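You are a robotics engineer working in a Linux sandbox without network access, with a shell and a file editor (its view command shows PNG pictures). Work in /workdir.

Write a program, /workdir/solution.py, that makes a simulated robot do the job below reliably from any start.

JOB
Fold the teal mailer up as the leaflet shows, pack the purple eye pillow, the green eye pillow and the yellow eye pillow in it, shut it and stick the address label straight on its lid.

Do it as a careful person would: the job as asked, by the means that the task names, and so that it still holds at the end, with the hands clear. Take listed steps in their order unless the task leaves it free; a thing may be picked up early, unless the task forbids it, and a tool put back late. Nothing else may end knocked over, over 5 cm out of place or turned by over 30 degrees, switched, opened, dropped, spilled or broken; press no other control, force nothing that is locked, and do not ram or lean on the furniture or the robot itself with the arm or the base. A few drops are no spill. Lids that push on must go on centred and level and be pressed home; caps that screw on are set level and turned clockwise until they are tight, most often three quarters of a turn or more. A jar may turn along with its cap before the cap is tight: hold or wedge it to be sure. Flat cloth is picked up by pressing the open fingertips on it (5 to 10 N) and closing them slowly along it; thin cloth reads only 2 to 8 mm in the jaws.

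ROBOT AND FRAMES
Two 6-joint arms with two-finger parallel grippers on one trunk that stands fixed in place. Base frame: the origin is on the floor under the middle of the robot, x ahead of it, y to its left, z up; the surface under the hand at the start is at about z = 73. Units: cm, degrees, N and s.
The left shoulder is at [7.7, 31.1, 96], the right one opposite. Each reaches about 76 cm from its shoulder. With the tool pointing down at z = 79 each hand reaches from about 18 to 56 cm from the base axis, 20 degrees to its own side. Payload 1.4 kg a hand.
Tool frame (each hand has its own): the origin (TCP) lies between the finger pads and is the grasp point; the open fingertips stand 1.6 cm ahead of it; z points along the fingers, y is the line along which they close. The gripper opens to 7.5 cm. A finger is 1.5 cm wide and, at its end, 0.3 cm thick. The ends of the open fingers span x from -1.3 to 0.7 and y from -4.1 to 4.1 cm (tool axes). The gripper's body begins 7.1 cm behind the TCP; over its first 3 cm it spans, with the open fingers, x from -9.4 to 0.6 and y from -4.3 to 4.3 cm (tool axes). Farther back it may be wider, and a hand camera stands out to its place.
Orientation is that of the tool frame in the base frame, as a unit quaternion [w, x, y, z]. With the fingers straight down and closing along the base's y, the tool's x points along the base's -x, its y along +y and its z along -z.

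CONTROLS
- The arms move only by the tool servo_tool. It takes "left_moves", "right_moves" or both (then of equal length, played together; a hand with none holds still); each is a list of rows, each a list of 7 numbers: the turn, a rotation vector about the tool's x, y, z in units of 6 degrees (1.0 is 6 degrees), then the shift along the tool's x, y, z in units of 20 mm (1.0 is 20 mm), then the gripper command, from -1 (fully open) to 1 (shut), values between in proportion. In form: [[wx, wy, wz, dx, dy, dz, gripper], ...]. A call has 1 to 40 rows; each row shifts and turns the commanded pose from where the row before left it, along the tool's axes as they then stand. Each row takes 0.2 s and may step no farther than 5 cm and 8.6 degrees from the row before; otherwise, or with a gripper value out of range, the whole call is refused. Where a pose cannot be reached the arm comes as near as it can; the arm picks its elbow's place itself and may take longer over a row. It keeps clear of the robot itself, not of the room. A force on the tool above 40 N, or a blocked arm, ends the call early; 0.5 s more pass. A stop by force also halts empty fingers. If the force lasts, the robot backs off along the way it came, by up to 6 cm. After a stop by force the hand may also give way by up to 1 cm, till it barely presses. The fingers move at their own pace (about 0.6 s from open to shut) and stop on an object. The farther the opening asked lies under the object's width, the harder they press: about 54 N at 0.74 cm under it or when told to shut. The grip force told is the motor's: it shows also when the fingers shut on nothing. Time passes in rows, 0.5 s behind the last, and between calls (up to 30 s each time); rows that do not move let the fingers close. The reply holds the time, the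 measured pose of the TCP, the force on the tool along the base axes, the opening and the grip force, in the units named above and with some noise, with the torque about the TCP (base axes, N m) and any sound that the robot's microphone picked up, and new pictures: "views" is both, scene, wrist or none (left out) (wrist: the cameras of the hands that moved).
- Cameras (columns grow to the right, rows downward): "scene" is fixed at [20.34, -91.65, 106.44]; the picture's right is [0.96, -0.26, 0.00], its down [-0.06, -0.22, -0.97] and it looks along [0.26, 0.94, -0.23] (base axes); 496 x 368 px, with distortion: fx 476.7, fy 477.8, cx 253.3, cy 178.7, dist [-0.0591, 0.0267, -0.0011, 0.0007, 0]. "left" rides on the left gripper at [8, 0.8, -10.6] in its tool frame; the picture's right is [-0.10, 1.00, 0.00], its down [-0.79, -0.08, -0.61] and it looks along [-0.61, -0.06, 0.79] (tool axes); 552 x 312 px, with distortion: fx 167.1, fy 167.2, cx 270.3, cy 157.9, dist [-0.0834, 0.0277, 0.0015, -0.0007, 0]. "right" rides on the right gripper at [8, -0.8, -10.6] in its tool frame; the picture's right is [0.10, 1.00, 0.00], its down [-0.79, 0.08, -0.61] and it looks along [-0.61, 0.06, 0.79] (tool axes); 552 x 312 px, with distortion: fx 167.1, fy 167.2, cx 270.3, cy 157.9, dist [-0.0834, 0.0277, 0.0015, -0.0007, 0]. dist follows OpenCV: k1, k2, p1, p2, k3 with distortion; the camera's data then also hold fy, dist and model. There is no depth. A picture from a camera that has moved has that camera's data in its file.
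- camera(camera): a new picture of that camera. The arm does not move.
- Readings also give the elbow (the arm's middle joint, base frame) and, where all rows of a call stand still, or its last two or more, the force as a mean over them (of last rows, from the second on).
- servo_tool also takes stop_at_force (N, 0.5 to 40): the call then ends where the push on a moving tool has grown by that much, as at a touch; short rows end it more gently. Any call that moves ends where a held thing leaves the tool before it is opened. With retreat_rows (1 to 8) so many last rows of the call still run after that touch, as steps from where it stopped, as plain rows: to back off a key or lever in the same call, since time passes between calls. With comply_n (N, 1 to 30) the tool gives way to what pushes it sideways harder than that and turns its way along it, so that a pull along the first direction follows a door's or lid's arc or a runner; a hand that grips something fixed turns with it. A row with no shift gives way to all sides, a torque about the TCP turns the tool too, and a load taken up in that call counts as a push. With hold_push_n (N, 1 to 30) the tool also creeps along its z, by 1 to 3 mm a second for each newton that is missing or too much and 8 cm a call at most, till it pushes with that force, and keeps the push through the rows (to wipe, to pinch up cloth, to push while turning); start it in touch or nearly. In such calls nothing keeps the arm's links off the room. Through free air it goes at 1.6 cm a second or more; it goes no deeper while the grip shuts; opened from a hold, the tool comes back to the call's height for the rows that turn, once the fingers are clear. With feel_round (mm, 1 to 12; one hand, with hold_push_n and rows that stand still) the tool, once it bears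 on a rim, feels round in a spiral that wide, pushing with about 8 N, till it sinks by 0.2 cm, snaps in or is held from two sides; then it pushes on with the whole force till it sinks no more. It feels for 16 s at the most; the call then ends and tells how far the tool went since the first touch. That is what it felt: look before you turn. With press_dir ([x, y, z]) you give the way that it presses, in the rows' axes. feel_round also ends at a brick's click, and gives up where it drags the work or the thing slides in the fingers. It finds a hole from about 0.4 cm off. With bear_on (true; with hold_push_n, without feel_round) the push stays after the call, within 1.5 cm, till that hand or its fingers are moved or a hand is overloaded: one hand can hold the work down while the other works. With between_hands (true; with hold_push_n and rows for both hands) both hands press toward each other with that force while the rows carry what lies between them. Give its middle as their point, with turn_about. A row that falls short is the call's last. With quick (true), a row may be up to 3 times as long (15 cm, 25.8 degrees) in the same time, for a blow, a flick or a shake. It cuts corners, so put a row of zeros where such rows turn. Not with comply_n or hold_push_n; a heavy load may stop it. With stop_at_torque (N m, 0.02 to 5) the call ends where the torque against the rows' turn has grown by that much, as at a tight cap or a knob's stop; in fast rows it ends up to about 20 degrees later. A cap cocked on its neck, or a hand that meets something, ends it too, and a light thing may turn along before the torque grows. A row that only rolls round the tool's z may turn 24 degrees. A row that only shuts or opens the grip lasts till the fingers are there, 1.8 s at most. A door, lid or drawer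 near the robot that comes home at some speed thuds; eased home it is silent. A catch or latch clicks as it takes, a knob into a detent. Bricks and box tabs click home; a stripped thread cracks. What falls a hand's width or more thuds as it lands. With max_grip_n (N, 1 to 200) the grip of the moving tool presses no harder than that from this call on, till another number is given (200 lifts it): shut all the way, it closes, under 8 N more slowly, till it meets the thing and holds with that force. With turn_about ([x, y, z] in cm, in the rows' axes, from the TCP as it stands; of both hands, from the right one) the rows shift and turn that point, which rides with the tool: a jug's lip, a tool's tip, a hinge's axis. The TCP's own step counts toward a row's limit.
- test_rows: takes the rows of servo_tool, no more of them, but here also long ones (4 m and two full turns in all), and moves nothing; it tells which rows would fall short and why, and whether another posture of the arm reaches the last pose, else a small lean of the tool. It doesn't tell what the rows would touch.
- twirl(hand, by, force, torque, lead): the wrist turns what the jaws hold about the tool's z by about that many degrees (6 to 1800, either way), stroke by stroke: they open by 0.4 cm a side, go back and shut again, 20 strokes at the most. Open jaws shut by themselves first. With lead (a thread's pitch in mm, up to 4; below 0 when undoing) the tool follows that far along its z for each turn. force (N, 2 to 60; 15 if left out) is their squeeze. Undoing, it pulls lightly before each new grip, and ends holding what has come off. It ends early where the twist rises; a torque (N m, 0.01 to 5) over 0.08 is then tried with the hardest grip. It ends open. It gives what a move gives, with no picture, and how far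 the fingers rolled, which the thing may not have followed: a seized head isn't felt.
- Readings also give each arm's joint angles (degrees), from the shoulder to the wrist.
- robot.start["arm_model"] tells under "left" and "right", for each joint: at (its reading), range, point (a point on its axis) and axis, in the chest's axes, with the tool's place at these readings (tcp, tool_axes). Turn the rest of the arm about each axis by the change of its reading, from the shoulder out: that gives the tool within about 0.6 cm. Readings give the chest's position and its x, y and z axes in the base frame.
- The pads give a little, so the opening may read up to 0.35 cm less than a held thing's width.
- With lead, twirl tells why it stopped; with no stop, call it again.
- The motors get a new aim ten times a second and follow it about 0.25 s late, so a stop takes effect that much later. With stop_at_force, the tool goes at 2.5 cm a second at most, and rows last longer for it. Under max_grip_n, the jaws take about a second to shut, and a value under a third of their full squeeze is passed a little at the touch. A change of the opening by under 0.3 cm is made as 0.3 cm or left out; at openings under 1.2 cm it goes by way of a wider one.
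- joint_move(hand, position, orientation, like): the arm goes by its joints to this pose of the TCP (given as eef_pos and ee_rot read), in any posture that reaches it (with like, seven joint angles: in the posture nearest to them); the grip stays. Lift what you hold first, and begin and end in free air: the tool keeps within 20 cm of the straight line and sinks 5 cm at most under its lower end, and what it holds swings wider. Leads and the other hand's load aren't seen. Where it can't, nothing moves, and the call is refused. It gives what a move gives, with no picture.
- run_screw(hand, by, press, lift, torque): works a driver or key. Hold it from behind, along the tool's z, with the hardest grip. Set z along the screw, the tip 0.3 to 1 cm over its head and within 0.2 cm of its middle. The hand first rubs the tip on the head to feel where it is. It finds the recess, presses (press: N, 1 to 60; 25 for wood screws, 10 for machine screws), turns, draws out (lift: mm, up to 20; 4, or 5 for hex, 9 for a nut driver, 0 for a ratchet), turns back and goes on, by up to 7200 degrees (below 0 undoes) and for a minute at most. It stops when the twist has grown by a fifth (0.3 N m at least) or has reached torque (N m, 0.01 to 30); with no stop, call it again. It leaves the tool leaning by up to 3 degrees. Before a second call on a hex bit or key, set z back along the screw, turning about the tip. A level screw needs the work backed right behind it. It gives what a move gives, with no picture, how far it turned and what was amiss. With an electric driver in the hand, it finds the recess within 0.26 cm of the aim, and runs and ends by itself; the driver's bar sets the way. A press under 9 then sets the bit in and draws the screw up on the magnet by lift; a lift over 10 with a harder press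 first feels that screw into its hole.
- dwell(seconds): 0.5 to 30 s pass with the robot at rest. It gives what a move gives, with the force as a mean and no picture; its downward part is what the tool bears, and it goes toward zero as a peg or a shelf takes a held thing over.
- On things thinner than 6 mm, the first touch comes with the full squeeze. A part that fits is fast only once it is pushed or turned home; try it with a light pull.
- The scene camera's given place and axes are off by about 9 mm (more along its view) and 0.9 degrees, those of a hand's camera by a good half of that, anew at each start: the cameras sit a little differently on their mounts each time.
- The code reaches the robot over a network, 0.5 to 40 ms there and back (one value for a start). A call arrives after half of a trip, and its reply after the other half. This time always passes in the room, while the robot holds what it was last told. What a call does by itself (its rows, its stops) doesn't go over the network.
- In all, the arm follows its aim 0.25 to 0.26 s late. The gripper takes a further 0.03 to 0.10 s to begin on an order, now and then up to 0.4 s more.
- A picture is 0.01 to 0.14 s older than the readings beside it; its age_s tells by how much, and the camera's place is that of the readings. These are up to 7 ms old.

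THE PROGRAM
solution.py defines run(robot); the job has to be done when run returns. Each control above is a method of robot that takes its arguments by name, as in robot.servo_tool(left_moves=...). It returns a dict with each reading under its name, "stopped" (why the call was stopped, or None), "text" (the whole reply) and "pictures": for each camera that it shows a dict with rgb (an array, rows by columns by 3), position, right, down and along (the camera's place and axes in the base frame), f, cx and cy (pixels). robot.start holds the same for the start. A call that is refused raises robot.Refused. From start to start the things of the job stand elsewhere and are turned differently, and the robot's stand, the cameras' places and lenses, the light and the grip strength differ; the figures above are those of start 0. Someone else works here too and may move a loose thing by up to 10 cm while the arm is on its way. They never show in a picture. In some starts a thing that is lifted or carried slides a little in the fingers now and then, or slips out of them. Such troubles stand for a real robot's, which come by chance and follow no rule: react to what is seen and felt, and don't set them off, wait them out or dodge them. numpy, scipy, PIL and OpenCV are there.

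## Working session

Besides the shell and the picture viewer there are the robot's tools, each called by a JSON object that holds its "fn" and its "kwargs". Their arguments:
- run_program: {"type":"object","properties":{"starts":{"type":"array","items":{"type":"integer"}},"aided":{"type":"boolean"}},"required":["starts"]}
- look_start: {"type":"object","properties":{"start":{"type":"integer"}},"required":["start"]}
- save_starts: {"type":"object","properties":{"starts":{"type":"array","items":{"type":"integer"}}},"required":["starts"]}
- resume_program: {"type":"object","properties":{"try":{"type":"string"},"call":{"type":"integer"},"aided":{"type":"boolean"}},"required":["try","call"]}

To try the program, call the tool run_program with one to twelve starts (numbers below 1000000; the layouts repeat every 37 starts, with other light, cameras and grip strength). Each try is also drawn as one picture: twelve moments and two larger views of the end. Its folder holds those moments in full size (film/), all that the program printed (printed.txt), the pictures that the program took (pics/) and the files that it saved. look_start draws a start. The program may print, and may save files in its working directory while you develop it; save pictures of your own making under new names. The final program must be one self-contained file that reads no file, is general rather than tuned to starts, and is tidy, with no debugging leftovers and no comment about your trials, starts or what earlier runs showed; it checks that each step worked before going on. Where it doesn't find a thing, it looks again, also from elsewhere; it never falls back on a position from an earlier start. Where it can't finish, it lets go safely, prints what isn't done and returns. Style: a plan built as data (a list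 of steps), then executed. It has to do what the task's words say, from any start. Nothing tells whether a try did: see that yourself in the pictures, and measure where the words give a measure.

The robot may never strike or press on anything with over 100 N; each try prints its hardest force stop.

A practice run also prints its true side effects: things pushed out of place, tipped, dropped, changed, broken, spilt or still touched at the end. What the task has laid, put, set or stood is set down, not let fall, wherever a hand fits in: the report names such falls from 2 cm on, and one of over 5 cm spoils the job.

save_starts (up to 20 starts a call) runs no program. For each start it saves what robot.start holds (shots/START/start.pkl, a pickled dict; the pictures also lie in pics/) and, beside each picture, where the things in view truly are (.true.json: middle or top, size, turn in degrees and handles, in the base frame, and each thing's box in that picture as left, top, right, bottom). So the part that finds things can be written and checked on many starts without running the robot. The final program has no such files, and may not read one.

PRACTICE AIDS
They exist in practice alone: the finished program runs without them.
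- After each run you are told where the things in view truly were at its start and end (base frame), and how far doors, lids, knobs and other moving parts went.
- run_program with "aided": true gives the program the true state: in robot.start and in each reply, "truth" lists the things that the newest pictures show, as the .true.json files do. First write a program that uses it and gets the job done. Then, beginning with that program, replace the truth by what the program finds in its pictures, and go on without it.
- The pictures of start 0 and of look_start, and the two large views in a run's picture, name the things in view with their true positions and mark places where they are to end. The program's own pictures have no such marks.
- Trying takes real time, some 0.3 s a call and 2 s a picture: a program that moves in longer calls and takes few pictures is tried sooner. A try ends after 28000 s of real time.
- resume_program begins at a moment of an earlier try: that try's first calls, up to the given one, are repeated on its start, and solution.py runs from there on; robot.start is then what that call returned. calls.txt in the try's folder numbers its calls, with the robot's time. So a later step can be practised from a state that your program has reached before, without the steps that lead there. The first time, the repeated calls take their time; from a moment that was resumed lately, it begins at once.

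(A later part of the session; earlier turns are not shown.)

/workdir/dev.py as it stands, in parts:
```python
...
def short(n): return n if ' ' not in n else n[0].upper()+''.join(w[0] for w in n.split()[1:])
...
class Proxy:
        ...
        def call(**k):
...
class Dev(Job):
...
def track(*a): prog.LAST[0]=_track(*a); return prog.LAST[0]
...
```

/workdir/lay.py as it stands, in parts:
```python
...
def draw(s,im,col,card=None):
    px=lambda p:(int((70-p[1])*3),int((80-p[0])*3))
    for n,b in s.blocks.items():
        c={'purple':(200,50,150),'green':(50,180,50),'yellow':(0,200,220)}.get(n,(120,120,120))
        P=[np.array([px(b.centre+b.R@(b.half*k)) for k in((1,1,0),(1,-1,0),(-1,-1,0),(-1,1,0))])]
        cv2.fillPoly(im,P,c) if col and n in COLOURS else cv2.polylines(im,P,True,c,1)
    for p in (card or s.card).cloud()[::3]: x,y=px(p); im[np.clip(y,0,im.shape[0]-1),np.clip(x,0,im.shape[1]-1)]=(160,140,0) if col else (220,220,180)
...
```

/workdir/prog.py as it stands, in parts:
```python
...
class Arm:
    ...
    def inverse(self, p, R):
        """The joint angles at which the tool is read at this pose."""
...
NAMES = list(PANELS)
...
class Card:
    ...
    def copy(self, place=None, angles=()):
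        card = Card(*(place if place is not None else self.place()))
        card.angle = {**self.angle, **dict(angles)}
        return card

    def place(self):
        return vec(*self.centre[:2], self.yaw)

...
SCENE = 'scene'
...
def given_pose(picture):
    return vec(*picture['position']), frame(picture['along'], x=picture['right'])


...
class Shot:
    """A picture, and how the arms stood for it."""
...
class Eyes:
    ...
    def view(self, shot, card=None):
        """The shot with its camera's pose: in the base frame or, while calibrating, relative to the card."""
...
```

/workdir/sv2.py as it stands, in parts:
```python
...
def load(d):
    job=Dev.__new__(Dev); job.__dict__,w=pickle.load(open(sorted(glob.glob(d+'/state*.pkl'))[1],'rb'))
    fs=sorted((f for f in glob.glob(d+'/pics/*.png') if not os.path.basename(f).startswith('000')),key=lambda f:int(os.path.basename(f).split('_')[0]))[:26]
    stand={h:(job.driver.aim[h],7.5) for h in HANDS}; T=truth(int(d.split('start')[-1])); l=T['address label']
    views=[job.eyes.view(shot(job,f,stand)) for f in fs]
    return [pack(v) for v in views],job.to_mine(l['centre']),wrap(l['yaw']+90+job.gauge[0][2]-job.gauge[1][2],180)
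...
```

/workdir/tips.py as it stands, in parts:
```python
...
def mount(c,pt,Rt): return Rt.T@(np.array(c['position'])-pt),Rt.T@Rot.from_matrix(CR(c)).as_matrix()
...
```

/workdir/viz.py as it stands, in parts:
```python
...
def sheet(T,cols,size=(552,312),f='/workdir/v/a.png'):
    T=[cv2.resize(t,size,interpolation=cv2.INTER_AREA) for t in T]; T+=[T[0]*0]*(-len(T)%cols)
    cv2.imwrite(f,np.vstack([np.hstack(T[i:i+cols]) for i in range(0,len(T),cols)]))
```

{"fn": "run_program", "kwargs": {"starts": [201,204,208,210], "aided": true}}

```text
start 201: the program ran to its end; ended at 192 s after 117 calls; force stops 0; side effects: none; picture: runs/138_start201/film.png
truly, at the start (base frame, cm): teal mailer middle [31.7, -3.7, 73.1], turned -119.0 degrees; eye pillow middle [25.3, 25.6, 73.9], turned -19.0 degrees; teal mailer inside top [32.0, -3.9, 73.3], turned -119.0 degrees; eye pillow middle [38.6, 28.1, 73.9], turned -151.0 degrees; eye pillow middle [54.5, 23.6, 73.9], turned -142.0 degrees; address label middle [50.6, -38.9, 80.5], turned -115.0 degrees; teal mailer back wall middle [40.4, -8.5, 73.1], turned to -0.0 degrees (shut 90.0, open 0.0); teal mailer left front ear middle [29.6, 12.8, 73.1], turned to -0.0 degrees (shut 90.0, open 0.0); teal mailer right outer wall middle [24.9, -16.1, 73.1], turned to 0.0 degrees (shut 90.0, open 0.0); teal mailer left inner wall middle [41.9, 14.9, 73.1], turned to 0.0 degrees (shut 90.0, open 0.0); teal mailer left wall top middle [40.2, 11.8, 73.1], turned to 0.0 degrees (shut 90.0, open 0.0); teal mailer right back ear middle [33.8, -20.3, 73.1], turned to 0.0 degrees (shut 90.0, open 0.0); teal mailer front wall middle [23.0, 1.0, 73.1], turned to 0.0 degrees (shut 90.0, open 0.0); teal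 mailer left outer wall middle [38.5, 8.6, 73.1], turned to 0.0 degrees (shut 90.0, open 0.0); teal mailer right wall top middle [23.2, -19.2, 73.1], turned to 0.0 degrees (shut 90.0, open 0.0); teal mailer right front ear middle [16.6, -10.9, 73.1], turned to -0.0 degrees (shut 90.0, open 0.0)
truly, at the end (base frame, cm): teal mailer middle [31.7, -3.7, 73.2], turned -93.0 degrees; eye pillow middle [43.6, 30.8, 73.9], turned 180.0 degrees; teal mailer inside top [32.1, -3.7, 73.3], turned -93.0 degrees; eye pillow middle [35.1, 32.7, 73.9], turned -180.0 degrees; eye pillow middle [52.4, 30.7, 73.9], turned -180.0 degrees; address label middle [50.6, -38.9, 80.5], turned -115.0 degrees; teal mailer right front ear middle [21.3, -16.8, 73.2], turned to 0.0 degrees (shut 90.0, open 0.0); teal mailer left lid wing middle [52.0, 7.5, 73.7], turned to 12.9 degrees (shut 90.0, open 0.0); teal mailer right outer wall middle [31.0, -17.8, 73.2], turned to -0.0 degrees (shut 90.0, open 0.0); teal mailer right wall top middle [30.9, -21.4, 73.2], turned to 0.7 degrees (shut 90.0, open 0.0); teal mailer left back ear middle [42.0, 9.3, 73.2], turned to 0.1 degrees (shut 90.0, open 0.0); teal mailer front wall middle [21.8, -3.3, 73.2], turned to 0.1 degrees (shut 90.0, open 0.0); teal mailer right inner wall middle [30.7, -24.9, 73.2], turned to -0.0 degrees (shut 90.0, open 0.0); teal mailer lid middle [51.3, -4.6, 73.1], turned to 0.0 degrees (shut 90.0, open 0.0); teal mailer right back ear middle [40.8, -17.6, 73.2], turned to 0.1 degrees (shut 90.0, open 0.0); teal mailer back wall middle [41.6, -4.2, 73.2], turned to -0.1 degrees (shut 90.0, open 0.0)
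truly, parts that move: teal mailer back wall turns from 90 (shut) to 0 (open) degrees: -0 at the start, -0.1 to -0 on the way, -0.1 at the end; teal mailer left front ear turns from 90 (shut) to 0 (open) degrees: -0 at the start, -0 to -0 on the way, 0 at the end; teal mailer right outer wall turns from 90 (shut) to 0 (open) degrees: 0 at the start, 0 to 0 on the way, -0 at the end; teal mailer left inner wall turns from 90 (shut) to 0 (open) degrees: 0 at the start, 0 to 0 on the way, -0 at the end; teal mailer left wall top turns from 90 (shut) to 0 (open) degrees: 0 at the start, 0 to 0.4 on the way, 0.4 at the end; teal mailer right back ear turns from 90 (shut) to 0 (open) degrees: 0 at the start, 0 to 0.1 on the way, 0.1 at the end; teal mailer front wall turns from 90 (shut) to 0 (open) degrees: 0 at the start, 0 to 0.1 on the way, 0.1 at the end; teal mailer left outer wall turns from 90 (shut) to 0 (open) degrees: 0 at the start, 0 to 0 on the way, -0 at the end
gave up: raise the back wall

start 204: the program ran to its end; ended at 474 s after 297 calls; force stops 0; side effects: none; picture: runs/138_start204/film.png
truly, at the start (base frame, cm): teal mailer middle [41.3, -10.7, 73.1], turned -90.0 degrees; eye pillow middle [36.8, 22.6, 73.9], turned -128.0 degrees; teal mailer inside top [41.7, -10.7, 73.3], turned -90.0 degrees; eye pillow middle [46.8, 36.9, 73.9], turned -12.0 degrees; eye pillow middle [52.5, 21.2, 73.9], turned -107.0 degrees; address label middle [60.8, -35.4, 80.5], turned -65.0 degrees; teal mailer front wall middle [31.4, -10.7, 73.1], turned to 0.0 degrees (shut 90.0, open 0.0); teal mailer left front ear middle [31.5, 2.7, 73.1], turned to -0.0 degrees (shut 90.0, open 0.0); teal mailer right front ear middle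 [31.6, -24.2, 73.1], turned to -0.0 degrees (shut 90.0, open 0.0); teal mailer left outer wall middle [41.3, 3.4, 73.1], turned to 0.0 degrees (shut 90.0, open 0.0); teal mailer right outer wall middle [41.3, -24.8, 73.1], turned to 0.0 degrees (shut 90.0, open 0.0); foam insert middle [41.7, 48.5, 75.3], turned -89.0 degrees; teal mailer back wall middle [51.2, -10.7, 73.1], turned to -0.0 degrees (shut 90.0, open 0.0); teal mailer left wall top middle [41.2, 7.0, 73.1], turned to 0.0 degrees (shut 90.0, open 0.0); teal mailer right wall top middle [41.3, -28.4, 73.1], turned to 0.0 degrees (shut 90.0, open 0.0); teal mailer left inner wall middle [41.2, 10.5, 73.1], turned to 0.0 degrees (shut 90.0, open 0.0)
truly, at the end (base frame, cm): teal mailer middle [41.5, -1.4, 73.1], turned -89.0 degrees; eye pillow middle [35.6, 37.7, 73.9], turned -180.0 degrees; teal mailer inside top [41.9, -1.4, 73.3], turned -89.0 degrees; eye pillow middle [44.3, 37.9, 73.9], turned 179.0 degrees; eye pillow middle [52.9, 35.7, 73.9], turned 180.0 degrees; address label middle [60.8, -35.4, 80.5], turned -65.0 degrees; teal mailer right wall top middle [41.8, -11.9, 79.6], turned to 91.5 degrees (shut 90.0, open 0.0); teal mailer right front ear middle [37.9, -12.0, 76.4], turned to 89.6 degrees (shut 90.0, open 0.0); teal mailer right outer wall middle [41.8, -12.2, 76.4], turned to 89.6 degrees (shut 90.0, open 0.0); teal mailer right inner wall middle [41.8, -11.5, 76.4], turned to 87.9 degrees (shut 90.0, open 0.0); teal mailer right lid wing middle [48.9, -13.3, 86.3], turned to -1.2 degrees (shut 90.0, open 0.0); teal mailer right back ear middle [45.5, -11.8, 76.3], turned to 89.6 degrees (shut 90.0, open 0.0); teal mailer lid middle [48.5, -1.2, 86.1], turned to -0.3 degrees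 (shut 90.0, open 0.0); teal mailer front wall middle [34.7, -1.5, 76.4], turned to 86.9 degrees (shut 90.0, open 0.0); teal mailer back wall middle [48.3, -1.2, 76.4], turned to 88.5 degrees (shut 90.0, open 0.0); teal mailer tuck flap middle [48.8, -1.2, 95.5], turned to 0.1 degrees (shut 90.0, open 0.0)
truly, parts that move: teal mailer front wall turns from 90 (shut) to 0 (open) degrees: 0 at the start, 0 to 87.5 on the way, 86.9 at the end; teal mailer left front ear turns from 90 (shut) to 0 (open) degrees: -0 at the start, -0 to 167.6 on the way, 87.9 at the end; teal mailer right front ear turns from 90 (shut) to 0 (open) degrees: -0 at the start, -0 to 165.1 on the way, 89.6 at the end; teal mailer left outer wall turns from 90 (shut) to 0 (open) degrees: 0 at the start, -4.8 to 6.8 on the way, 0.5 at the end; teal mailer right outer wall turns from 90 (shut) to 0 (open) degrees: 0 at the start, -0.1 to 90.4 on the way, 89.6 at the end; teal mailer back wall turns from 90 (shut) to 0 (open) degrees: -0 at the start, -0.1 to 149.8 on the way, 88.5 at the end; teal mailer left wall top turns from 90 (shut) to 0 (open) degrees: 0 at the start, -0.2 to 0.6 on the way, 0.1 at the end; teal mailer right wall top turns from 90 (shut) to 0 (open) degrees: 0 at the start, 0 to 99.5 on the way, 91.5 at the end

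start 208: the program ran to its end; ended at 220 s after 136 calls; force stops 0; side effects: none; picture: runs/138_start208/film.png
truly, at the start (base frame, cm): teal mailer middle [43.5, -7.7, 73.1], turned -117.0 degrees; eye pillow middle [37.7, 26.5, 73.9], turned -89.0 degrees; teal mailer inside top [43.9, -7.8, 73.3], turned -117.0 degrees; eye pillow middle [63.2, 25.2, 73.9], turned 35.0 degrees; eye pillow middle [64.9, 11.2, 73.9], turned 134.0 degrees; address label middle [61.7, -40.8, 80.5], turned -109.0 degrees; teal mailer left front ear middle [40.8, 8.8, 73.1], turned to -0.0 degrees (shut 90.0, open 0.0); tear bar middle [38.5, -73.0, 75.4], turned -90.0 degrees; teal mailer left wall top middle [51.5, 8.2, 73.1], turned to 0.0 degrees (shut 90.0, open 0.0); teal mailer left inner wall middle [53.0, 11.3, 73.1], turned to 0.0 degrees (shut 90.0, open 0.0); teal mailer left outer wall middle [49.9, 4.9, 73.1], turned to 0.0 degrees (shut 90.0, open 0.0); guide rod middle [43.4, -73.0, 75.0], turned -90.0 degrees; bar holder middle [40.7, -73.0, 74.0], turned -90.0 degrees; teal mailer front wall middle [34.7, -3.2, 73.1], turned to 0.0 degrees (shut 90.0, open 0.0); foam insert middle [46.7, 38.5, 75.3], turned -89.0 degrees; teal mailer right inner wall middle [34.0, -26.6, 73.1], turned to 0.0 degrees (shut 90.0, open 0.0)
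truly, at the end (base frame, cm): teal mailer middle [35.9, -2.9, 77.6], turned -62.0 degrees; eye pillow middle [34.1, 27.3, 73.9], turned -180.0 degrees; teal mailer inside top [36.3, -2.7, 77.4], turned -62.0 degrees; eye pillow middle [63.2, 25.2, 73.9], turned 35.0 degrees; eye pillow middle [43.1, 27.8, 73.9], turned -180.0 degrees; address label middle [61.7, -40.8, 80.5], turned -109.0 degrees; teal mailer right front ear middle [35.7, -18.2, 84.0], turned to 0.1 degrees (shut 90.0, open 0.0); teal mailer left front ear middle [23.0, 5.6, 83.9], turned to -1.2 degrees (shut 90.0, open 0.0); teal mailer front wall middle [29.3, -6.3, 84.0], turned to 0.3 degrees (shut 90.0, open 0.0); teal mailer left wall top middle [27.7, 12.8, 77.6], turned to -0.4 degrees (shut 90.0, open 0.0); teal mailer left outer wall middle [29.3, 9.6, 77.6], turned to 0.7 degrees (shut 90.0, open 0.0); teal mailer left inner wall middle [26.0, 15.9, 77.6], turned to -0.4 degrees (shut 90.0, open 0.0); teal mailer right outer wall middle [42.5, -15.3, 77.6], turned to 0.5 degrees (shut 90.0, open 0.0); teal mailer left back ear middle [36.8, 12.9, 73.5], turned to 0.7 degrees (shut 90.0, open 0.0); teal mailer right wall top middle [44.2, -18.5, 77.6], turned to 0.0 degrees (shut 90.0, open 0.0); teal mailer right inner wall middle [45.9, -21.6, 77.6], turned to 0.4 degrees (shut 90.0, open 0.0)
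truly, parts that move: teal mailer left front ear turns from 90 (shut) to 0 (open) degrees: -0 at the start, -1.3 to 0.1 on the way, -1.2 at the end; teal mailer left wall top turns from 90 (shut) to 0 (open) degrees: 0 at the start, -0.4 to 1 on the way, -0.4 at the end; teal mailer left inner wall turns from 90 (shut) to 0 (open) degrees: 0 at the start, -0.4 to 0.1 on the way, -0.4 at the end; teal mailer left outer wall turns from 90 (shut) to 0 (open) degrees: 0 at the start, -4.9 to 0.8 on the way, 0.7 at the end; teal mailer front wall turns from 90 (shut) to 0 (open) degrees: 0 at the start, 0 to 0.3 on the way, 0.3 at the end; teal mailer right inner wall turns from 90 (shut) to 0 (open) degrees: 0 at the start, 0 to 0.4 on the way, 0.4 at the end; teal mailer right wall top turns from 90 (shut) to 0 (open) degrees: 0 at the start, -0.2 to 0.4 on the way, 0 at the end; teal mailer right outer wall turns from 90 (shut) to 0 (open) degrees: 0 at the start, -4.1 to 1.6 on the way, 0.5 at the end
gave up: raise the back wall

start 210: the program ran to its end; ended at 463 s after 302 calls; force stops 1, the hardest at 40 N; side effects: none; picture: runs/138_start210/film.png
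truly, at the start (base frame, cm): teal mailer middle [33.7, -12.6, 73.1], turned -74.0 degrees; eye pillow middle [27.3, 21.7, 73.9], turned -23.0 degrees; teal mailer inside top [34.1, -12.5, 73.3], turned -74.0 degrees; eye pillow middle [38.3, 18.3, 73.9], turned 17.0 degrees; eye pillow middle [54.5, 21.9, 73.9], turned -178.0 degrees; address label middle [50.9, -35.4, 80.5], turned -113.0 degrees; teal mailer back wall middle [43.2, -9.8, 73.1], turned to -0.0 degrees (shut 90.0, open 0.0); teal mailer right outer wall middle [37.6, -26.2, 73.1], turned to 0.0 degrees (shut 90.0, open 0.0); foam insert middle [36.7, 43.5, 75.3], turned -89.0 degrees; teal mailer front wall middle [24.2, -15.4, 73.1], turned to 0.0 degrees (shut 90.0, open 0.0); teal mailer right back ear middle [46.8, -22.8, 73.1], turned to 0.0 degrees (shut 90.0, open 0.0); teal mailer right wall top middle [38.6, -29.6, 73.1], turned to 0.0 degrees (shut 90.0, open 0.0); teal mailer right front ear middle [28.1, -28.3, 73.1], turned to -0.0 degrees (shut 90.0, open 0.0); teal mailer right inner wall middle [39.6, -33.0, 73.1], turned to 0.0 degrees (shut 90.0, open 0.0); teal mailer left outer wall middle [29.8, 0.9, 73.1], turned to 0.0 degrees (shut 90.0, open 0.0); teal mailer lid middle [52.6, -7.1, 73.1], turned to -0.0 degrees (shut 90.0, open 0.0)
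truly, at the end (base frame, cm): teal mailer middle [41.6, 2.2, 73.1], turned -85.0 degrees; eye pillow middle [44.2, 33.2, 73.9], turned 178.0 degrees; teal mailer inside top [42.0, 2.2, 73.3], turned -85.0 degrees; eye pillow middle [36.2, 33.4, 73.9], turned 0.0 degrees; eye pillow middle [52.8, 31.0, 73.9], turned 179.0 degrees; address label middle [50.9, -35.4, 80.5], turned -113.0 degrees; teal mailer right wall top middle [42.5, -8.3, 79.7], turned to 86.4 degrees (shut 90.0, open 0.0); teal mailer right front ear middle [38.6, -8.6, 76.5], turned to 89.6 degrees (shut 90.0, open 0.0); teal mailer right inner wall middle [42.4, -7.9, 76.5], turned to 92.9 degrees (shut 90.0, open 0.0); teal mailer right outer wall middle [42.5, -8.7, 76.4], turned to 89.6 degrees (shut 90.0, open 0.0); teal mailer right lid wing middle [49.9, -9.3, 86.3], turned to -1.2 degrees (shut 90.0, open 0.0); teal mailer right back ear middle [46.2, -8.0, 76.4], turned to 89.6 degrees (shut 90.0, open 0.0); teal mailer front wall middle [34.8, 1.6, 76.4], turned to 86.5 degrees (shut 90.0, open 0.0); teal mailer lid middle [48.8, 2.8, 86.1], turned to -0.8 degrees (shut 90.0, open 0.0); teal mailer back wall middle [48.4, 2.7, 76.4], turned to 87.9 degrees (shut 90.0, open 0.0); teal mailer tuck flap middle [49.3, 2.8, 95.5], turned to 0.1 degrees (shut 90.0, open 0.0)
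truly, parts that move: teal mailer back wall turns from 90 (shut) to 0 (open) degrees: -0 at the start, -0.1 to 150.2 on the way, 87.9 at the end; teal mailer right outer wall turns from 90 (shut) to 0 (open) degrees: 0 at the start, -0.1 to 90.4 on the way, 89.6 at the end; teal mailer front wall turns from 90 (shut) to 0 (open) degrees: 0 at the start, 0 to 86.5 on the way, 86.5 at the end; teal mailer right back ear turns from 90 (shut) to 0 (open) degrees: 0 at the start, -21.5 to 166.9 on the way, 89.6 at the end; teal mailer right wall top turns from 90 (shut) to 0 (open) degrees: 0 at the start, 0 to 99.2 on the way, 86.4 at the end; teal mailer right front ear turns from 90 (shut) to 0 (open) degrees: -0 at the start, -0.3 to 165.5 on the way, 89.6 at the end; teal mailer right inner wall turns from 90 (shut) to 0 (open) degrees: 0 at the start, 0 to 111.1 on the way, 92.9 at the end; teal mailer left outer wall turns from 90 (shut) to 0 (open) degrees: 0 at the start, -1.9 to 6.4 on the way, 0 at the end
```

```bash
cd /workdir; for s in 201 208; do echo == $s; cut -c1-260 runs/138_start$s/log.txt | grep -v "pillow#\|carried" | tail -32; done; for s in 204 210; do echo == $s; sed -n '/hold_ears/,$p' runs/138_start$s/log.txt | cut -c1-220; done
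```

```text
== 201
[0] t=0 0.0 survey
   card [ 31.5  -3.7 -29. ] true [ 31.7  -3.7 -29. ] {'purple': (25, 25, 70), 'green': (38, 28, -61), 'yellow': (54, 23, -50), 'label': (50, -39, -24), 'feeder': (54, -40, -24), 'foam': (30, 42, 0), 'goods': (65, 53, 0), 'gift tray': (30, 62, 0), 'leaflet': (7
[52] t=79 0.1 choose_sites
   sites {'flat': [31.0, -4.0, 0.0], 'front': [41.0, -8.0, 0.0], 'right': [39.5, 0.0, 0.0], 'left': [41.0, -8.0, 0.0], 'pack': [39.5, 0.0, 0.0], 'lid': [48.0, 0.0, 0.0], 'shut': [45.0, 4.0, 8.0]}
[52] t=79 1.0 clear_pillows
[82] t=147 1.1 home left
[83] t=150 2.0 lay_straight
   look#29 r  272/5 [ 31.6  -3.7 -28.9] err [0.  0.1 0. ]   
   look#31 lr  426/8 [31.5 -3.9 -3.2] err [ 0.   0.1 -0.2]   
[93] t=164 3.0 prise left wing
   look#34 l  234/4 [31.4 -3.7 -3.2] err [-0.   0.2 -0.2]   
   pinch True [5.44, 5.44, 5.21, 5.16]
   look#36 l  234/2 [31.5 -3.7 -2.6] err [-0.1  0.1  0.4]  Lw=13 
[107] t=186 3.1 raise_back
   look#38 r  273/4 [31.6 -4.  -2.6] err [ 0.  -0.2  0.4]  Lw=13 
    !! right hand out of reach, approached as far as the arm can: row 3 (row 3: the arm would meet the robot's body; short by 1.8 cm and 
  TROUBLE a pose is out of reach []
   note#40 trouble [31.5 -3.7 -3. ] 0 Lw=13
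GAVE UP 235 s real
== 208
[0] t=0 0.0 survey
   card [ 44.2  -7.7 -26.8] true [ 43.5  -7.7 -27. ] {'purple': (38, 26, 2), 'green': (64, 24, -54), 'yellow': (65, 11, 42), 'label': (62, -40, -18), 'feeder': (66, -41, -18), 'foam': (45, 37, 0), 'goods': (80, 48, 0), 'gift tray': (45, 57, 0), 'leaflet': (90,
[52] t=79 0.1 choose_sites
   sites {'flat': [34.0, -6.0, 8.0], 'front': [41.0, -12.0, 0.0], 'right': [39.5, -8.0, 0.0], 'left': [41.0, -12.0, 0.0], 'pack': [39.5, 0.0, 0.0], 'lid': [46.5, 0.0, 0.0], 'shut': [45.0, 2.0, 8.0]}
[52] t=79 1.0 clear_pillows
[74] t=130 1.1 home left
[75] t=133 2.0 lay_straight
   look#28 r  304/5 [ 44.2  -7.7 -26.8] err [-0.  0.  0.]   
   look#30 lr  432/4 [34.3 -5.3  1.6] err [-0.   0.1 -0.5]   
   look#33 r  314/6 [34.3 -5.3  1.7] err [ 0.   0.1 -0.5]   
   look#35 lr  448/14 [34.  -5.8  5.8] err [ 0.  -0.  -0.3]   
[95] t=158 3.0 prise left wing
   look#38 l  269/4 [33.9 -5.6  5.7] err [-0.   0.2 -0.5]   off [-0.2 -0.1 -0.3]
   pinch True [5.21, 5.21, 5.21, 4.98]
   look#40 l  271/2 [34.  -5.5  6. ] err [-0.1  0.1 -0.2]  Lw=14 
[109] t=181 3.1 raise_back
   look#42 r  325/11 [34.  -5.7  6.1] err [-0.1 -0.  -0.1]  Lw=14 
   pin err [ 0.1 -0.3 -0.3]
   look#44 l UNSEEN 83/169 [34.  -5.7  6.1] err [ 0.  -0.  -0.1] tilt 8 Lw=14 
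   look#46 l  195/154 [34.3 -5.8  6.2] err [ 0.3 -0.2  0.1] tilt 8  
   look#48 l UNSEEN 49/238 [34.3 -5.8  6.2] err [0.  0.3 4.1] tilt 20 Lw=34(15) Ro=-4(0) 
   look#50 l  181/175 [34.8 -3.7 27.9] err [-1.8 -0.8 -0.2] tilt 43  
  TROUBLE the back panel stands at 6 degrees []
   note#52 trouble [36.6 -2.9 28.2] 41 
GAVE UP 286 s real
== 204
[228] t=379 6.4 hold_ears
   look#78 l  294/8 [40.2 -2.  -1.7] err [ 0.  -0.1  0.2]  front=87 Lfe=88 Lbe=84 Lw=12(21) 
   look#80 r  217/22 [40.3 -1.7 -1.1] err [ 0.1 -0.2 -0.2]  front=87 back=89 Lfe=89 Lbe=89 Lw=12(20) 
   gaps [0.23]
[244] t=401 6.5 fold_ear right back
   look#82 r  255/31 [40.2 -1.4 -1. ] err [ 0.1  0.  -0.1]  front=87 back=89 Lfe=89 Lbe=89 Lw=12(20) Rbe=-13 
   look#84 r  250/14 [40.2 -1.5 -1.1] err [ 0.1 -0.  -0.2]  front=87 back=89 Lfe=89 Lbe=89 Rbe=89 
[251] t=413 6.6 fold_ear right front
   look#86 r  299/17 [40.3 -1.5 -1.1] err [ 0.1 -0.  -0.2]  front=87 back=89 Lfe=89 Lbe=89 Lw=12(20) 
   look#88 r  329/18 [40.3 -1.6 -1. ] err [ 0.  -0.2 -0.1]  front=87 Lfe=89 Lbe=90 Rfe=87 Rbe=88(92) 
[258] t=422 6.7 clear_wing right
[261] t=428 6.8 lock_side right
   look#90 r  273/22 [40.8 -1.5  2.1] err [-0.   0.1 -0. ]  front=87 back=89 Lfe=88 Lbe=89 Lw=12(20) 
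   look#92 r  274/16 [40.8 -1.3  2.1] err [-0.1  0.2 -0. ]  front=87 back=89 Lfe=88 Lbe=89 Lw=12(20) 
   note#94 rolled [40.8 -1.1  2.1] 0 Ro=90 Rt=100 Ri=39
       right err [0.2 0.3 0.5] rot [ 0.6 -0.9  0.1] o 3.23 F [-1. -0.  5.]
   shut [1.65, 0.87]
    !! heard: click, click
   latch [0.87, 0.89]
   note#96 latched [41.  -1.2  2.1] 0 Ro=90 Rt=92 Ri=88
       right err [-0.6 -0.1 -0.4] rot [-0.9  0.5  0.2] o 1.38 F [-1. -0. 14.]
[286] t=460 6.9 off_side left
[289] t=464 6.10 home left
[290] t=466 6.11 seat_side right
   note#98 seated [40.8 -1.4  1.1] 0 front=87 back=88 Lbe=84 Ro=90 Rt=92 Ri=88
       right err [-0.5 -0.1 -0.5] rot [-0.5  0.5  0.3] o 1.36 F [ 0.  0. 15.]
[293] t=470 6.12 off_side right
   note#100 end [40.8 -1.4  1.1] 0 front=87 back=88 Ro=90 Rt=92 Ri=88
[297] END t=474 679 s real
== 210
[227] t=363 6.4 hold_ears
   look#78 l  256/12 [40.1 -6.4 -3.1] err [-0.1 -0.1 -0.1]  front=86 Lfe=86 Lbe=84 Lw=12 
   look#80 r  270/8 [39.5  2.1  0.7] err [-0.  -0.1 -0.3]  front=86 back=87 Lfe=90 Lbe=91 Lw=12 
   gaps [0.23]
[249] t=392 6.5 fold_ear right back
   look#82 r  321/4 [39.6  2.2  0.5] err [-0.   0.  -0.5]  front=86 back=87 Lfe=90 Lbe=90 Lw=12 Rbe=-15 
   look#84 r  261/17 [39.6  2.2  0.7] err [ 0.   0.  -0.3]  front=86 back=87 Lfe=90 Lbe=90 Rbe=88 
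[256] t=404 6.6 fold_ear right front
   look#86 r  302/6 [39.6  2.2  0.6] err [ 0.1  0.  -0.4]  front=86 back=87 Lfe=90 Lbe=90 Lw=12 
   look#88 r  342/17 [39.6  2.2  0.5] err [ 0.  -0.1 -0.5]  front=86 back=87 Lfe=90 Lbe=90 Rfe=87(82) Rbe=87 
[263] t=413 6.7 clear_wing right
[266] t=419 6.8 lock_side right
   look#90 r  306/4 [40.   2.3  2.8] err [ 0.   0.  -0.2]  front=86 back=87 Lfe=89 Lbe=90 Lw=12 
   note#92 rolled [40.4  2.7  4. ] 0 Ro=90 Rt=99 Ri=40
       right err [0.3 0.2 0.7] rot [ 0.2 -1.1  0.1] o 3.07 F [-0. -0.  2.]
   shut [1.55, 1.12]
    !! heard: click, click
    STOP stopped in row 2 (right hand): the force on the tool passed its limit  of 5
   latch [0.89, 0.89]
   note#94 latched [41.4  2.9  7. ] 1 front=86 Ro=90 Rt=82 Ri=97
       right err [-0.  0.  0.] rot [0.1 0.  0.2] o 2.05 F [0. 0. 1.]
[291] t=451 6.9 off_side left
[294] t=454 6.10 home left
[295] t=456 6.11 seat_side right
   note#96 seated [41.1  2.8  6. ] 0 front=86 back=88 Lfe=86 Ro=90 Rt=86 Ri=93
       right err [-0.2  0.1 -0.3] rot [0.3 0.7 0.3] o 1.42 F [-1.  1. 15.]
[298] t=459 6.12 off_side right
   note#98 end [41.1  2.8  6. ] 0 front=86 back=88 Ro=90 Rt=86 Ri=93
[302] END t=463 665 s real
```

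```bash
cd /workdir; for s in 204 210; do echo $s; ls runs/137_start$s/pics/*.png | sed 's/.*\///; s/.png//; s/_scene/s/; s/_left/l/; s/_right/r/' | tr '\n' ' ' | cut -c200-1500; echo; done; cat show.py crop.py | head -60
```

```text
204
 131s 133r 134s 137l 138s 148l 149s 151r 152s 163l 164s 166l 167s 174l 175s 178l 179s 187l 188s 190l 191s 202l 203s 206r 207s 209l 210s 219r 220s 230l 231s 234l 235s 237l 238s 241l 242s 244l 245s 250l 251s 253l 254s 266r 267s 269r 270s 273r 274s 276r 277s 280r 281s 286r 287s 289r 290s 335r 336s 338r 339s 352r 353s 355r 356s 403l 404r 405s 407r 408s 414l 415s 420l 421s 423l 424s 438r 439s 441r 442s 484r 485s 527r 528s 573l 574r 575s 577r 578s 584l 585s 590l 591s 593l 594s 608r 609s 611r 612s 659r 660s 669l 670s 697l 698s 700l 709l 711l 712s 714l 723l 725l 726s 728l 739l 742r 743s 750l 751s 757l 758s 760l 761s 768l 769s 777r 778s 785r 786s 796l 797s 800r 801s 813r 814s 816r 817s 822r 823s 830r 831s 833r 834s 837r 838s 841r 848l 850r 851s 869l 870s 871l 

210
 136s 138r 139s 142l 143s 153l 154s 156r 157s 168l 169s 171l 172s 179l 180s 183l 184s 195l 196s 199r 200s 202l 203s 212r 213s 223l 224s 227l 228s 230l 231s 234l 235s 237l 238s 243l 244s 246l 247s 262r 263s 265r 266s 269r 270s 272r 273s 276r 277s 282r 283s 285r 286s 327r 328s 330r 331s 372r 373s 422l 423r 424s 426r 427s 433l 434s 439l 440s 442l 443s 456r 457s 459r 460s 472r 473s 475r 476s 488r 489s 538l 539r 540s 542r 543s 549l 550s 555l 556s 558l 559s 572r 573s 575r 576s 579r 580s 582r 583s 622r 623s 662r 663s 708l 709r 710s 712r 713s 719l 720s 725l 726s 728l 729s 746r 747s 749r 750s 789r 790s 829r 830s 

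"""show.py RUN_S cols idx... : looks with the fitted model drawn (first view, or idx:view)"""
from dev import *; from viz import *
T=[]; d='/workdir/runs/'+sys.argv[1].replace('_','_start')
for a in sys.argv[3:]:
    n,i=(a+':0').split(':')[:2]; L=pickle.load(open(f'{d}/look{int(n):03d}.pkl','rb')); v=unpack(L['views'][int(i)]); v.p,v.R=L['fitted'][int(i)]
    im=draw(L['after'],v); cv2.putText(im,a,(5,30),0,1,(0,255,255),2); T.append(im)
sheet(T,int(sys.argv[2]),(690,390))
"""crop.py RUN_startS scale cols idx... (idx as in log.txt: look#/note#)"""
import cv2,numpy as np,sys,glob
d='/workdir/runs/'+sys.argv[1].replace('_','_start') if 'start' not in sys.argv[1] else '/workdir/runs/'+sys.argv[1]
fs=sorted(glob.glob(d+'/pics/*.png'),key=lambda f:int(f.split('/')[-1].split('_')[0])); fs=[f for f in fs if not f.split('/')[-1].startswith('000')]; fs=fs[1:] if 'scene' in fs[0] and 'scene' in fs[1] else fs; k=float(sys.argv[2]); cols=int(sys.argv[3]); T=[]
for n in sys.argv[4:]:
    f=fs[int(n)]; im=cv2.imread(f)
    if 'scene' in f: im=im[70:330,80:410]
    else: im=cv2.resize(im[:,78:474],(330,260),interpolation=cv2.INTER_AREA)
    im=cv2.resize(im,None,fx=k,fy=k,interpolation=cv2.INTER_CUBIC); cv2.putText(im,n+f.split('_')[-1][0],(5,18),0,.6,(0,255,255),2); T.append(im)
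T+=[T[0]*0]*(-len(T)%cols); cv2.imwrite('/workdir/v/a.png',np.vstack([np.hstack(T[i:i+cols]) for i in range(0,len(T),cols)]))
```

```bash
cd /workdir; cat > pp.py <<'EOF'
"""pp.py RUN_S scale cols 123r 124s ... : pictures by call number"""
import cv2,numpy as np,sys,glob
d='/workdir/runs/'+sys.argv[1].replace('_','_start'); k=float(sys.argv[2]); cols=int(sys.argv[3]); T=[]
for n in sys.argv[4:]:
    f=glob.glob(f'{d}/pics/{int(n[:-1]):03d}_{n[-1]}*.png')[0]; im=cv2.imread(f)
    if 'scene' in f: im=im[70:330,80:410]
    else: im=cv2.resize(im[:,78:474],(330,260),interpolation=cv2.INTER_AREA)
    im=cv2.resize(im,None,fx=k,fy=k,interpolation=cv2.INTER_CUBIC); cv2.putText(im,n,(5,18),0,.6,(0,255,255),2); T.append(im)
T+=[T[0]*0]*(-len(T)%cols); cv2.imwrite('/workdir/v/a.png',np.vstack([np.hstack(T[i:i+cols]) for i in range(0,len(T),cols)]))
EOF
python3 pp.py 137_210 1.1 4 262r 263s 276r 277s 282r 283s 285r 286s 327r 328s 372r 373s; sed -n 255,335p runs/137_start210/calls.txt | awk '{printf "%s:%s%s ", $1,$2,substr($4,1,1)}'; echo; sed -n 275,345p runs/137_start204/calls.txt | awk '{printf "%s:%s%s ", $1,$2,substr($4,1,1)}'
```

```text
255:407.7s 256:407.7c 257:407.7c 258:408.6s 259:408.6c 260:408.6c 261:410.8s 262:412.9s 263:414.8s 264:416.9s 265:420.1s 266:422.6s 267:423.7s 268:425.0s 269:426.9s 270:429.3s 271:430.8s 272:432.3s 273:434.2s 274:435.9s 275:438.2s 276:439.8s 277:441.3s 278:443.2s 279:444.9s 280:447.4s 281:448.9s 282:450.7s 283:452.6s 284:454.3s 285:456.8s 286:458.3s 287:460.1s 288:462.0s 289:463.7s 290:466.2s 291:467.7s 292:469.4s 293:471.1s 294:472.5s 295:473.2s 296:474.3s 297:475.6s 298:478.0s 299:478.0c 300:478.0c 301:479.1s 302:479.1c 303:479.1c 304:481.6s 305:482.9s 306:484.6s 307:488.3s 308:490.8s 309:491.9s 310:493.2s 311:499.5s 312:501.9s 313:503.4s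 314:505.4s 315:507.9s 316:509.6s 317:511.9s 318:513.4s 319:514.9s 320:516.8s 321:523.1s 322:525.7s 323:527.2s 324:528.9s 325:530.8s 326:532.5s 327:535.1s 328:536.6s 329:538.3s 330:540.2s 331:546.5s 332:549.1s 333:550.6s 334:552.3s 335:554.0s 
275:458.7s 276:459.5s 277:461.1d 278:461.8j 279:462.5j 280:464.0s 281:470.3s 282:472.7s 283:474.2s 284:475.8s 285:477.7s 286:479.5s 287:482.0s 288:483.6s 289:485.3s 290:487.3s 291:489.0s 292:491.6s 293:493.1s 294:494.9s 295:497.3s 296:499.3s 297:501.8s 298:503.4s 299:505.1s 300:506.8s 301:508.2s 302:508.9s 303:510.1s 304:511.4s 305:513.8s 306:513.8c 307:513.9c 308:515.0s 309:515.0c 310:515.0c 311:517.6s 312:519.1s 313:520.8s 314:524.0s 315:526.5s 316:528.1s 317:528.8s 318:530.2s 319:530.9s 320:532.1s 321:533.4s 322:536.0s 323:536.0c 324:536.1c 325:537.6s 326:537.6c 327:537.6c 328:540.0s 329:541.6s 330:543.3s 331:546.5s 332:549.2s 333:550.8s 334:552.3s 335:554.4s 336:555.9s 337:558.3s 338:559.8s 339:561.4s 340:563.3s 341:565.7s 342:568.0s 343:569.5s 344:571.6s 345:573.5s 
```

View /workdir/v/a.png

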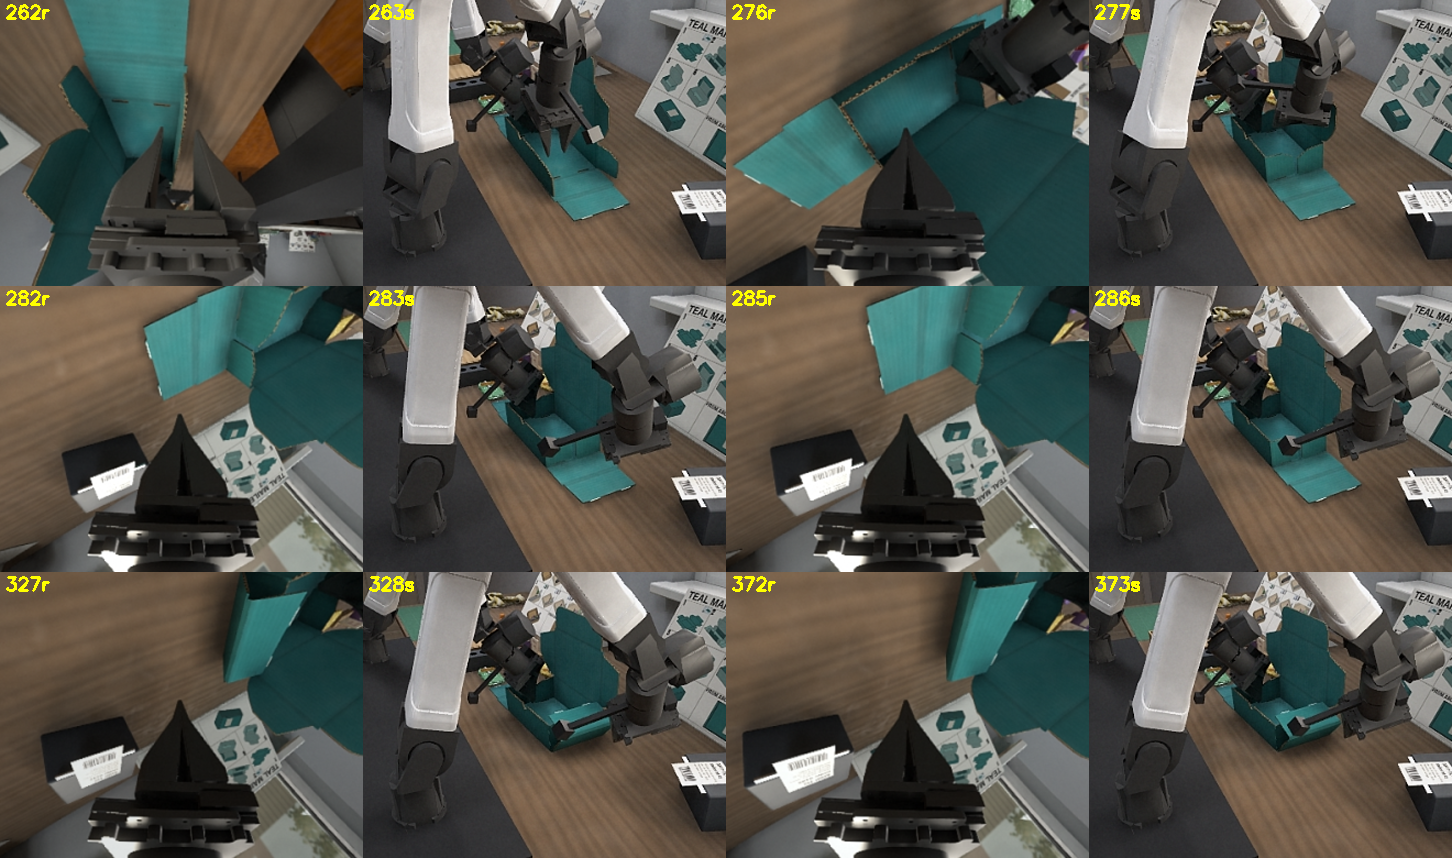

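```bash
cd /workdir; sed -n 1,75p src/5_eyes.py; cat runs/137_start210/pics/282_right.json | head -c 900; echo; grep -n "def track" -A32 src/4_sight.py src/5_eyes.py | cut -d- -f2- | head -60
```

```text
# ---------------------------------------------------------------- the cameras

SCENE = 'scene'
UNKNOWNS = {'card': slice(0, 3), LEFT: slice(3, 33), RIGHT: slice(33, 63), SCENE: slice(63, 69)}
MOUNT_SPREAD = np.repeat([.5, .35], 3)
PRIOR = np.r_[3, 3, 6, ERROR_SPREAD, MOUNT_SPREAD, ERROR_SPREAD, MOUNT_SPREAD, [.8] * 3, [.7] * 3]
WOBBLE = {LEFT: pose_spread(.1, .28), RIGHT: pose_spread(.1, .28), SCENE: pose_spread(.02, .02)}
RAIL = vec(*itertools.product([0], (-3, -1.5, 0, 1.5, 3), [-6.4]))  # the fingers' rail, in the way of the hand's camera


def given_pose(picture):
    return vec(*picture['position']), frame(picture['along'], x=picture['right'])


def pose_change(start, end):
    return np.r_[end[0] - start[0], np.degrees(to_rotvec(end[1] @ start[1].T))]


class Shot:
    """A picture, and how the arms stood for it."""

    def __init__(self, driver, camera, picture):
        self.camera, self.picture = camera, picture
        self.stand = {h: (driver.q(h), driver.opening(h)) for h in HANDS}


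class Eyes:
    """Knows where the cameras truly are. It learns that, and the errors of the arms, from shots of the flat card."""

    def __init__(self, driver):
        self.driver, self.mount = driver, {}
        for h in HANDS:
            (p, R), (eye, axes) = driver.reading(h), given_pose(driver.robot.start['pictures'][h])
            self.mount[h] = (eye - p) @ R, R.T @ axes
        self.reset()

    def reset(self):
        self.errors, self.covariance = np.zeros(len(PRIOR)), np.diag(PRIOR ** 2)

    def shoot(self, camera):
        return Shot(self.driver, camera, self.driver.robot.camera(camera=camera)['pictures'][camera])

    def pose(self, shot, errors):
        e = errors[UNKNOWNS[shot.camera]]
        if shot.camera == SCENE:
            (p, R), (offset, turn) = given_pose(shot.picture), (ZERO, np.eye(3))
        else:
            p, R = self.driver.arm[shot.camera].true(shot.stand[shot.camera][0], e[:-6])
            offset, turn = self.mount[shot.camera]
        return p + R @ (offset + e[-6:-3]), R @ from_rotvec(np.radians(e[-3:])) @ turn

    def pose_to_card(self, shot, errors, card):
        """The camera's pose with the card's own error moved over to it."""
        (p, R), back = self.pose(shot, errors), rot(EZ, -errors[2])
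        return card.centre + back @ (p - card.centre - vec(*errors[:2], 0)), back @ R

    def slopes(self, shot, pose):
        """A pose that depends on the errors, and its derivatives."""
        now, H = pose(self.errors), np.zeros((6, len(PRIOR)))
        for i in np.r_[UNKNOWNS['card'], UNKNOWNS[shot.camera]]:
            H[:, i] = pose_change(now, pose(self.errors + .01 * np.eye(len(PRIOR))[i])) * 100
        return now, H

    def view(self, shot, card=None):
        """The shot with its camera's pose: in the base frame or, while calibrating, relative to the card."""
        now, H = self.slopes(shot, lambda e: self.pose_to_card(shot, e, card) if card else self.pose(shot, e))
        balls = []
        for h, (q, opening) in shot.stand.items():
            balls.append(self.driver.arm[h].balls(q, opening)[:2])
            if h == shot.camera:
                p, R = self.driver.arm[h].true(q)
                centres = np.r_[(balls[-1][0] - p) @ R, RAIL] - self.mount[h][0] - self.errors[UNKNOWNS[h]][-6:-3]
                balls[-1] = now[0] + centres @ self.mount[h][1] @ now[1].T, np.r_[balls[-1][1], [.6] * len(RAIL)]
        balls = [np.concatenate(column) for column in zip(*balls)]
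        stretched = 1 if shot.camera == SCENE else ramp(shot.stand[shot.camera][0][2], 25, 12, 55, 1)
{"position": [27.05, -27.6, 90.01], "right": [0.0633, 0.8638, 0.4999], "down": [0.4724, -0.4672, 0.7474], "along": [0.8791, 0.1888, -0.4376], "f": 167.1, "cx": 270.3, "cy": 157.9, "fy": 167.2, "dist": [-0.0834, 0.0277, 0.0015, -0.0007, 0], "model": "radial", "age_s": 0.036}
src/4_sight.py:224:def track(cards, views, unsure):
225-    """The best fit from some guesses of a card that may have moved; `unsure` tells how far the creases may be off."""
226-    card = cards[0]
227-    cover, spread = Cover(views, card.at(4, 0, 4), 42), card_spread(.6, 2.5, unsure, .7)
228-
229-    def rebent(guess, more=0):
230-        for name in NAMES:
231-            doubt = unsure.get(name, -more) + more
232-            if doubt > 7:
233-                low, high = np.clip(guess.angle[name] + vec(-8, 5) * doubt, -20, 178)
234-                guess = guess.copy(angles={name: cover.best_angle(guess, name, low, high)})
235-        return guess
236-
237-    def quality(fit):
238-        return fit.matched - .7 * fit.missed + .6 * fit.inner + cover.score(fit.card) / 15
239-
240-    fits = [Fit(guess, views, spread) for guess in (*cards, rebent(card))]
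241-    best = max(fits, key=lambda fit: quality(fit) + 12 * (fit is fits[0]))
242-    if best.share < .8:
243-        starts = [card.copy(card.place() + (x, y, 0)) for x in (0, -6, 6) for y in (0, -6, 6)]
244-        moved = cover.best_place(max(starts, key=cover.score), 2)
245-        wide = card_spread(1, 4, {name: doubt + 3 for name, doubt in unsure.items()}, 1)
246-        guesses = card, moved, rebent(card, 6), rebent(moved, 6)
247-        other = max((Fit(guess, views, wide) for guess in guesses), key=quality)
248-        best = other if quality(other) > quality(best) + 10 else best
249-    return best
250-
251-
252-def find_flat(views):
253-    """Search the whole table for the flat card; None if no teal is in sight."""
254-    spots = []
255-    for view in views:
256-        rays, votes = view.evidence()
```

```bash
cd /workdir; cat > refit.py <<'EOF'
"""refit.py RUN_S DEVRUN_S state call... : fit the card to pictures of a final run, with the calibration of a dev run"""
from dev import *; from viz import *; import json,cv2
d='/workdir/runs/'+sys.argv[1].replace('_','_start'); e='/workdir/runs/'+sys.argv[2].replace('_','_start')
job=Dev.__new__(Dev); job.__dict__,_=pickle.load(open(f'{e}/state{int(sys.argv[3]):04d}.pkl','rb'))
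def shot(n):
    f=glob.glob(f'{d}/pics/{n:03d}_*.png')[0]; cam=f.split('_')[-1][:-4]; pic=json.load(open(f[:-3]+'json')); pic['rgb']=cv2.imread(f)[...,::-1].copy()
    s=Shot(job.driver,cam,pic)
    if cam!=SCENE:
        eye,axes=given_pose(pic); off,turn=job.eyes.mount[cam]; R=axes@turn.T; s.stand[cam]=(job.arm[cam].inverse(eye-R@off,R),0)
    return s
card=job.card; T=[]
for a in sys.argv[4:]:
    n,*ang=a.split(','); n=int(n); card=card.copy(angles={x.split('=')[0].replace('_',' '):float(x.split('=')[1]) for x in ang})
    s1,s2=shot(n),shot(n+1); s2.stand=s1.stand; views=[job.eyes.view(s1),job.eyes.view(s2)]
    fit=prog._track([card],views,{k:6 for k in NAMES[1:]}) if hasattr(prog,'_track') else track([card],views,{k:6 for k in NAMES[1:]}); card=fit.card
    print(n,fit.matched,fit.missed,card.place(),' '.join(f'{short(k)}={v:.0f}' for k,v in card.angle.items() if abs(v)>3))
    for v in fit.views: T.append(draw(card,v))
sheet(T,2,(690,390))
EOF
python3 refit.py 137_210 138_210 266 276 282 285 327,right_outer=47,right_top=40,right_inner=60; python3 pp.py 137_204 1.1 4 266r 267s 280r 281s 289r 290s 335r 336s 352r 353s 355r 356s
```

```text
276 339 13 [39.4  2.2 -0.4] front=87 back=92 Lfe=88 Lbe=94 Lw=13 Rfe=79 Rbe=88
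282 283 10 [40.   2.6  2.6] front=86 back=93 Lfe=89 Lbe=95 Lw=12 Rfe=79 Rbe=89
285 319 6 [40.1  2.6  2.5] front=86 back=93 tuck=3 Lfe=90 Lbe=94 Lt=3 Lw=12 Rfe=78 Rbe=89
327 311 5 [40.7  3.4  4.9] front=86 back=91 Lfe=90 Lbe=95 Lt=4 Lw=14 Rfe=78 Rbe=89 Ro=51 Rt=45 Ri=66
```

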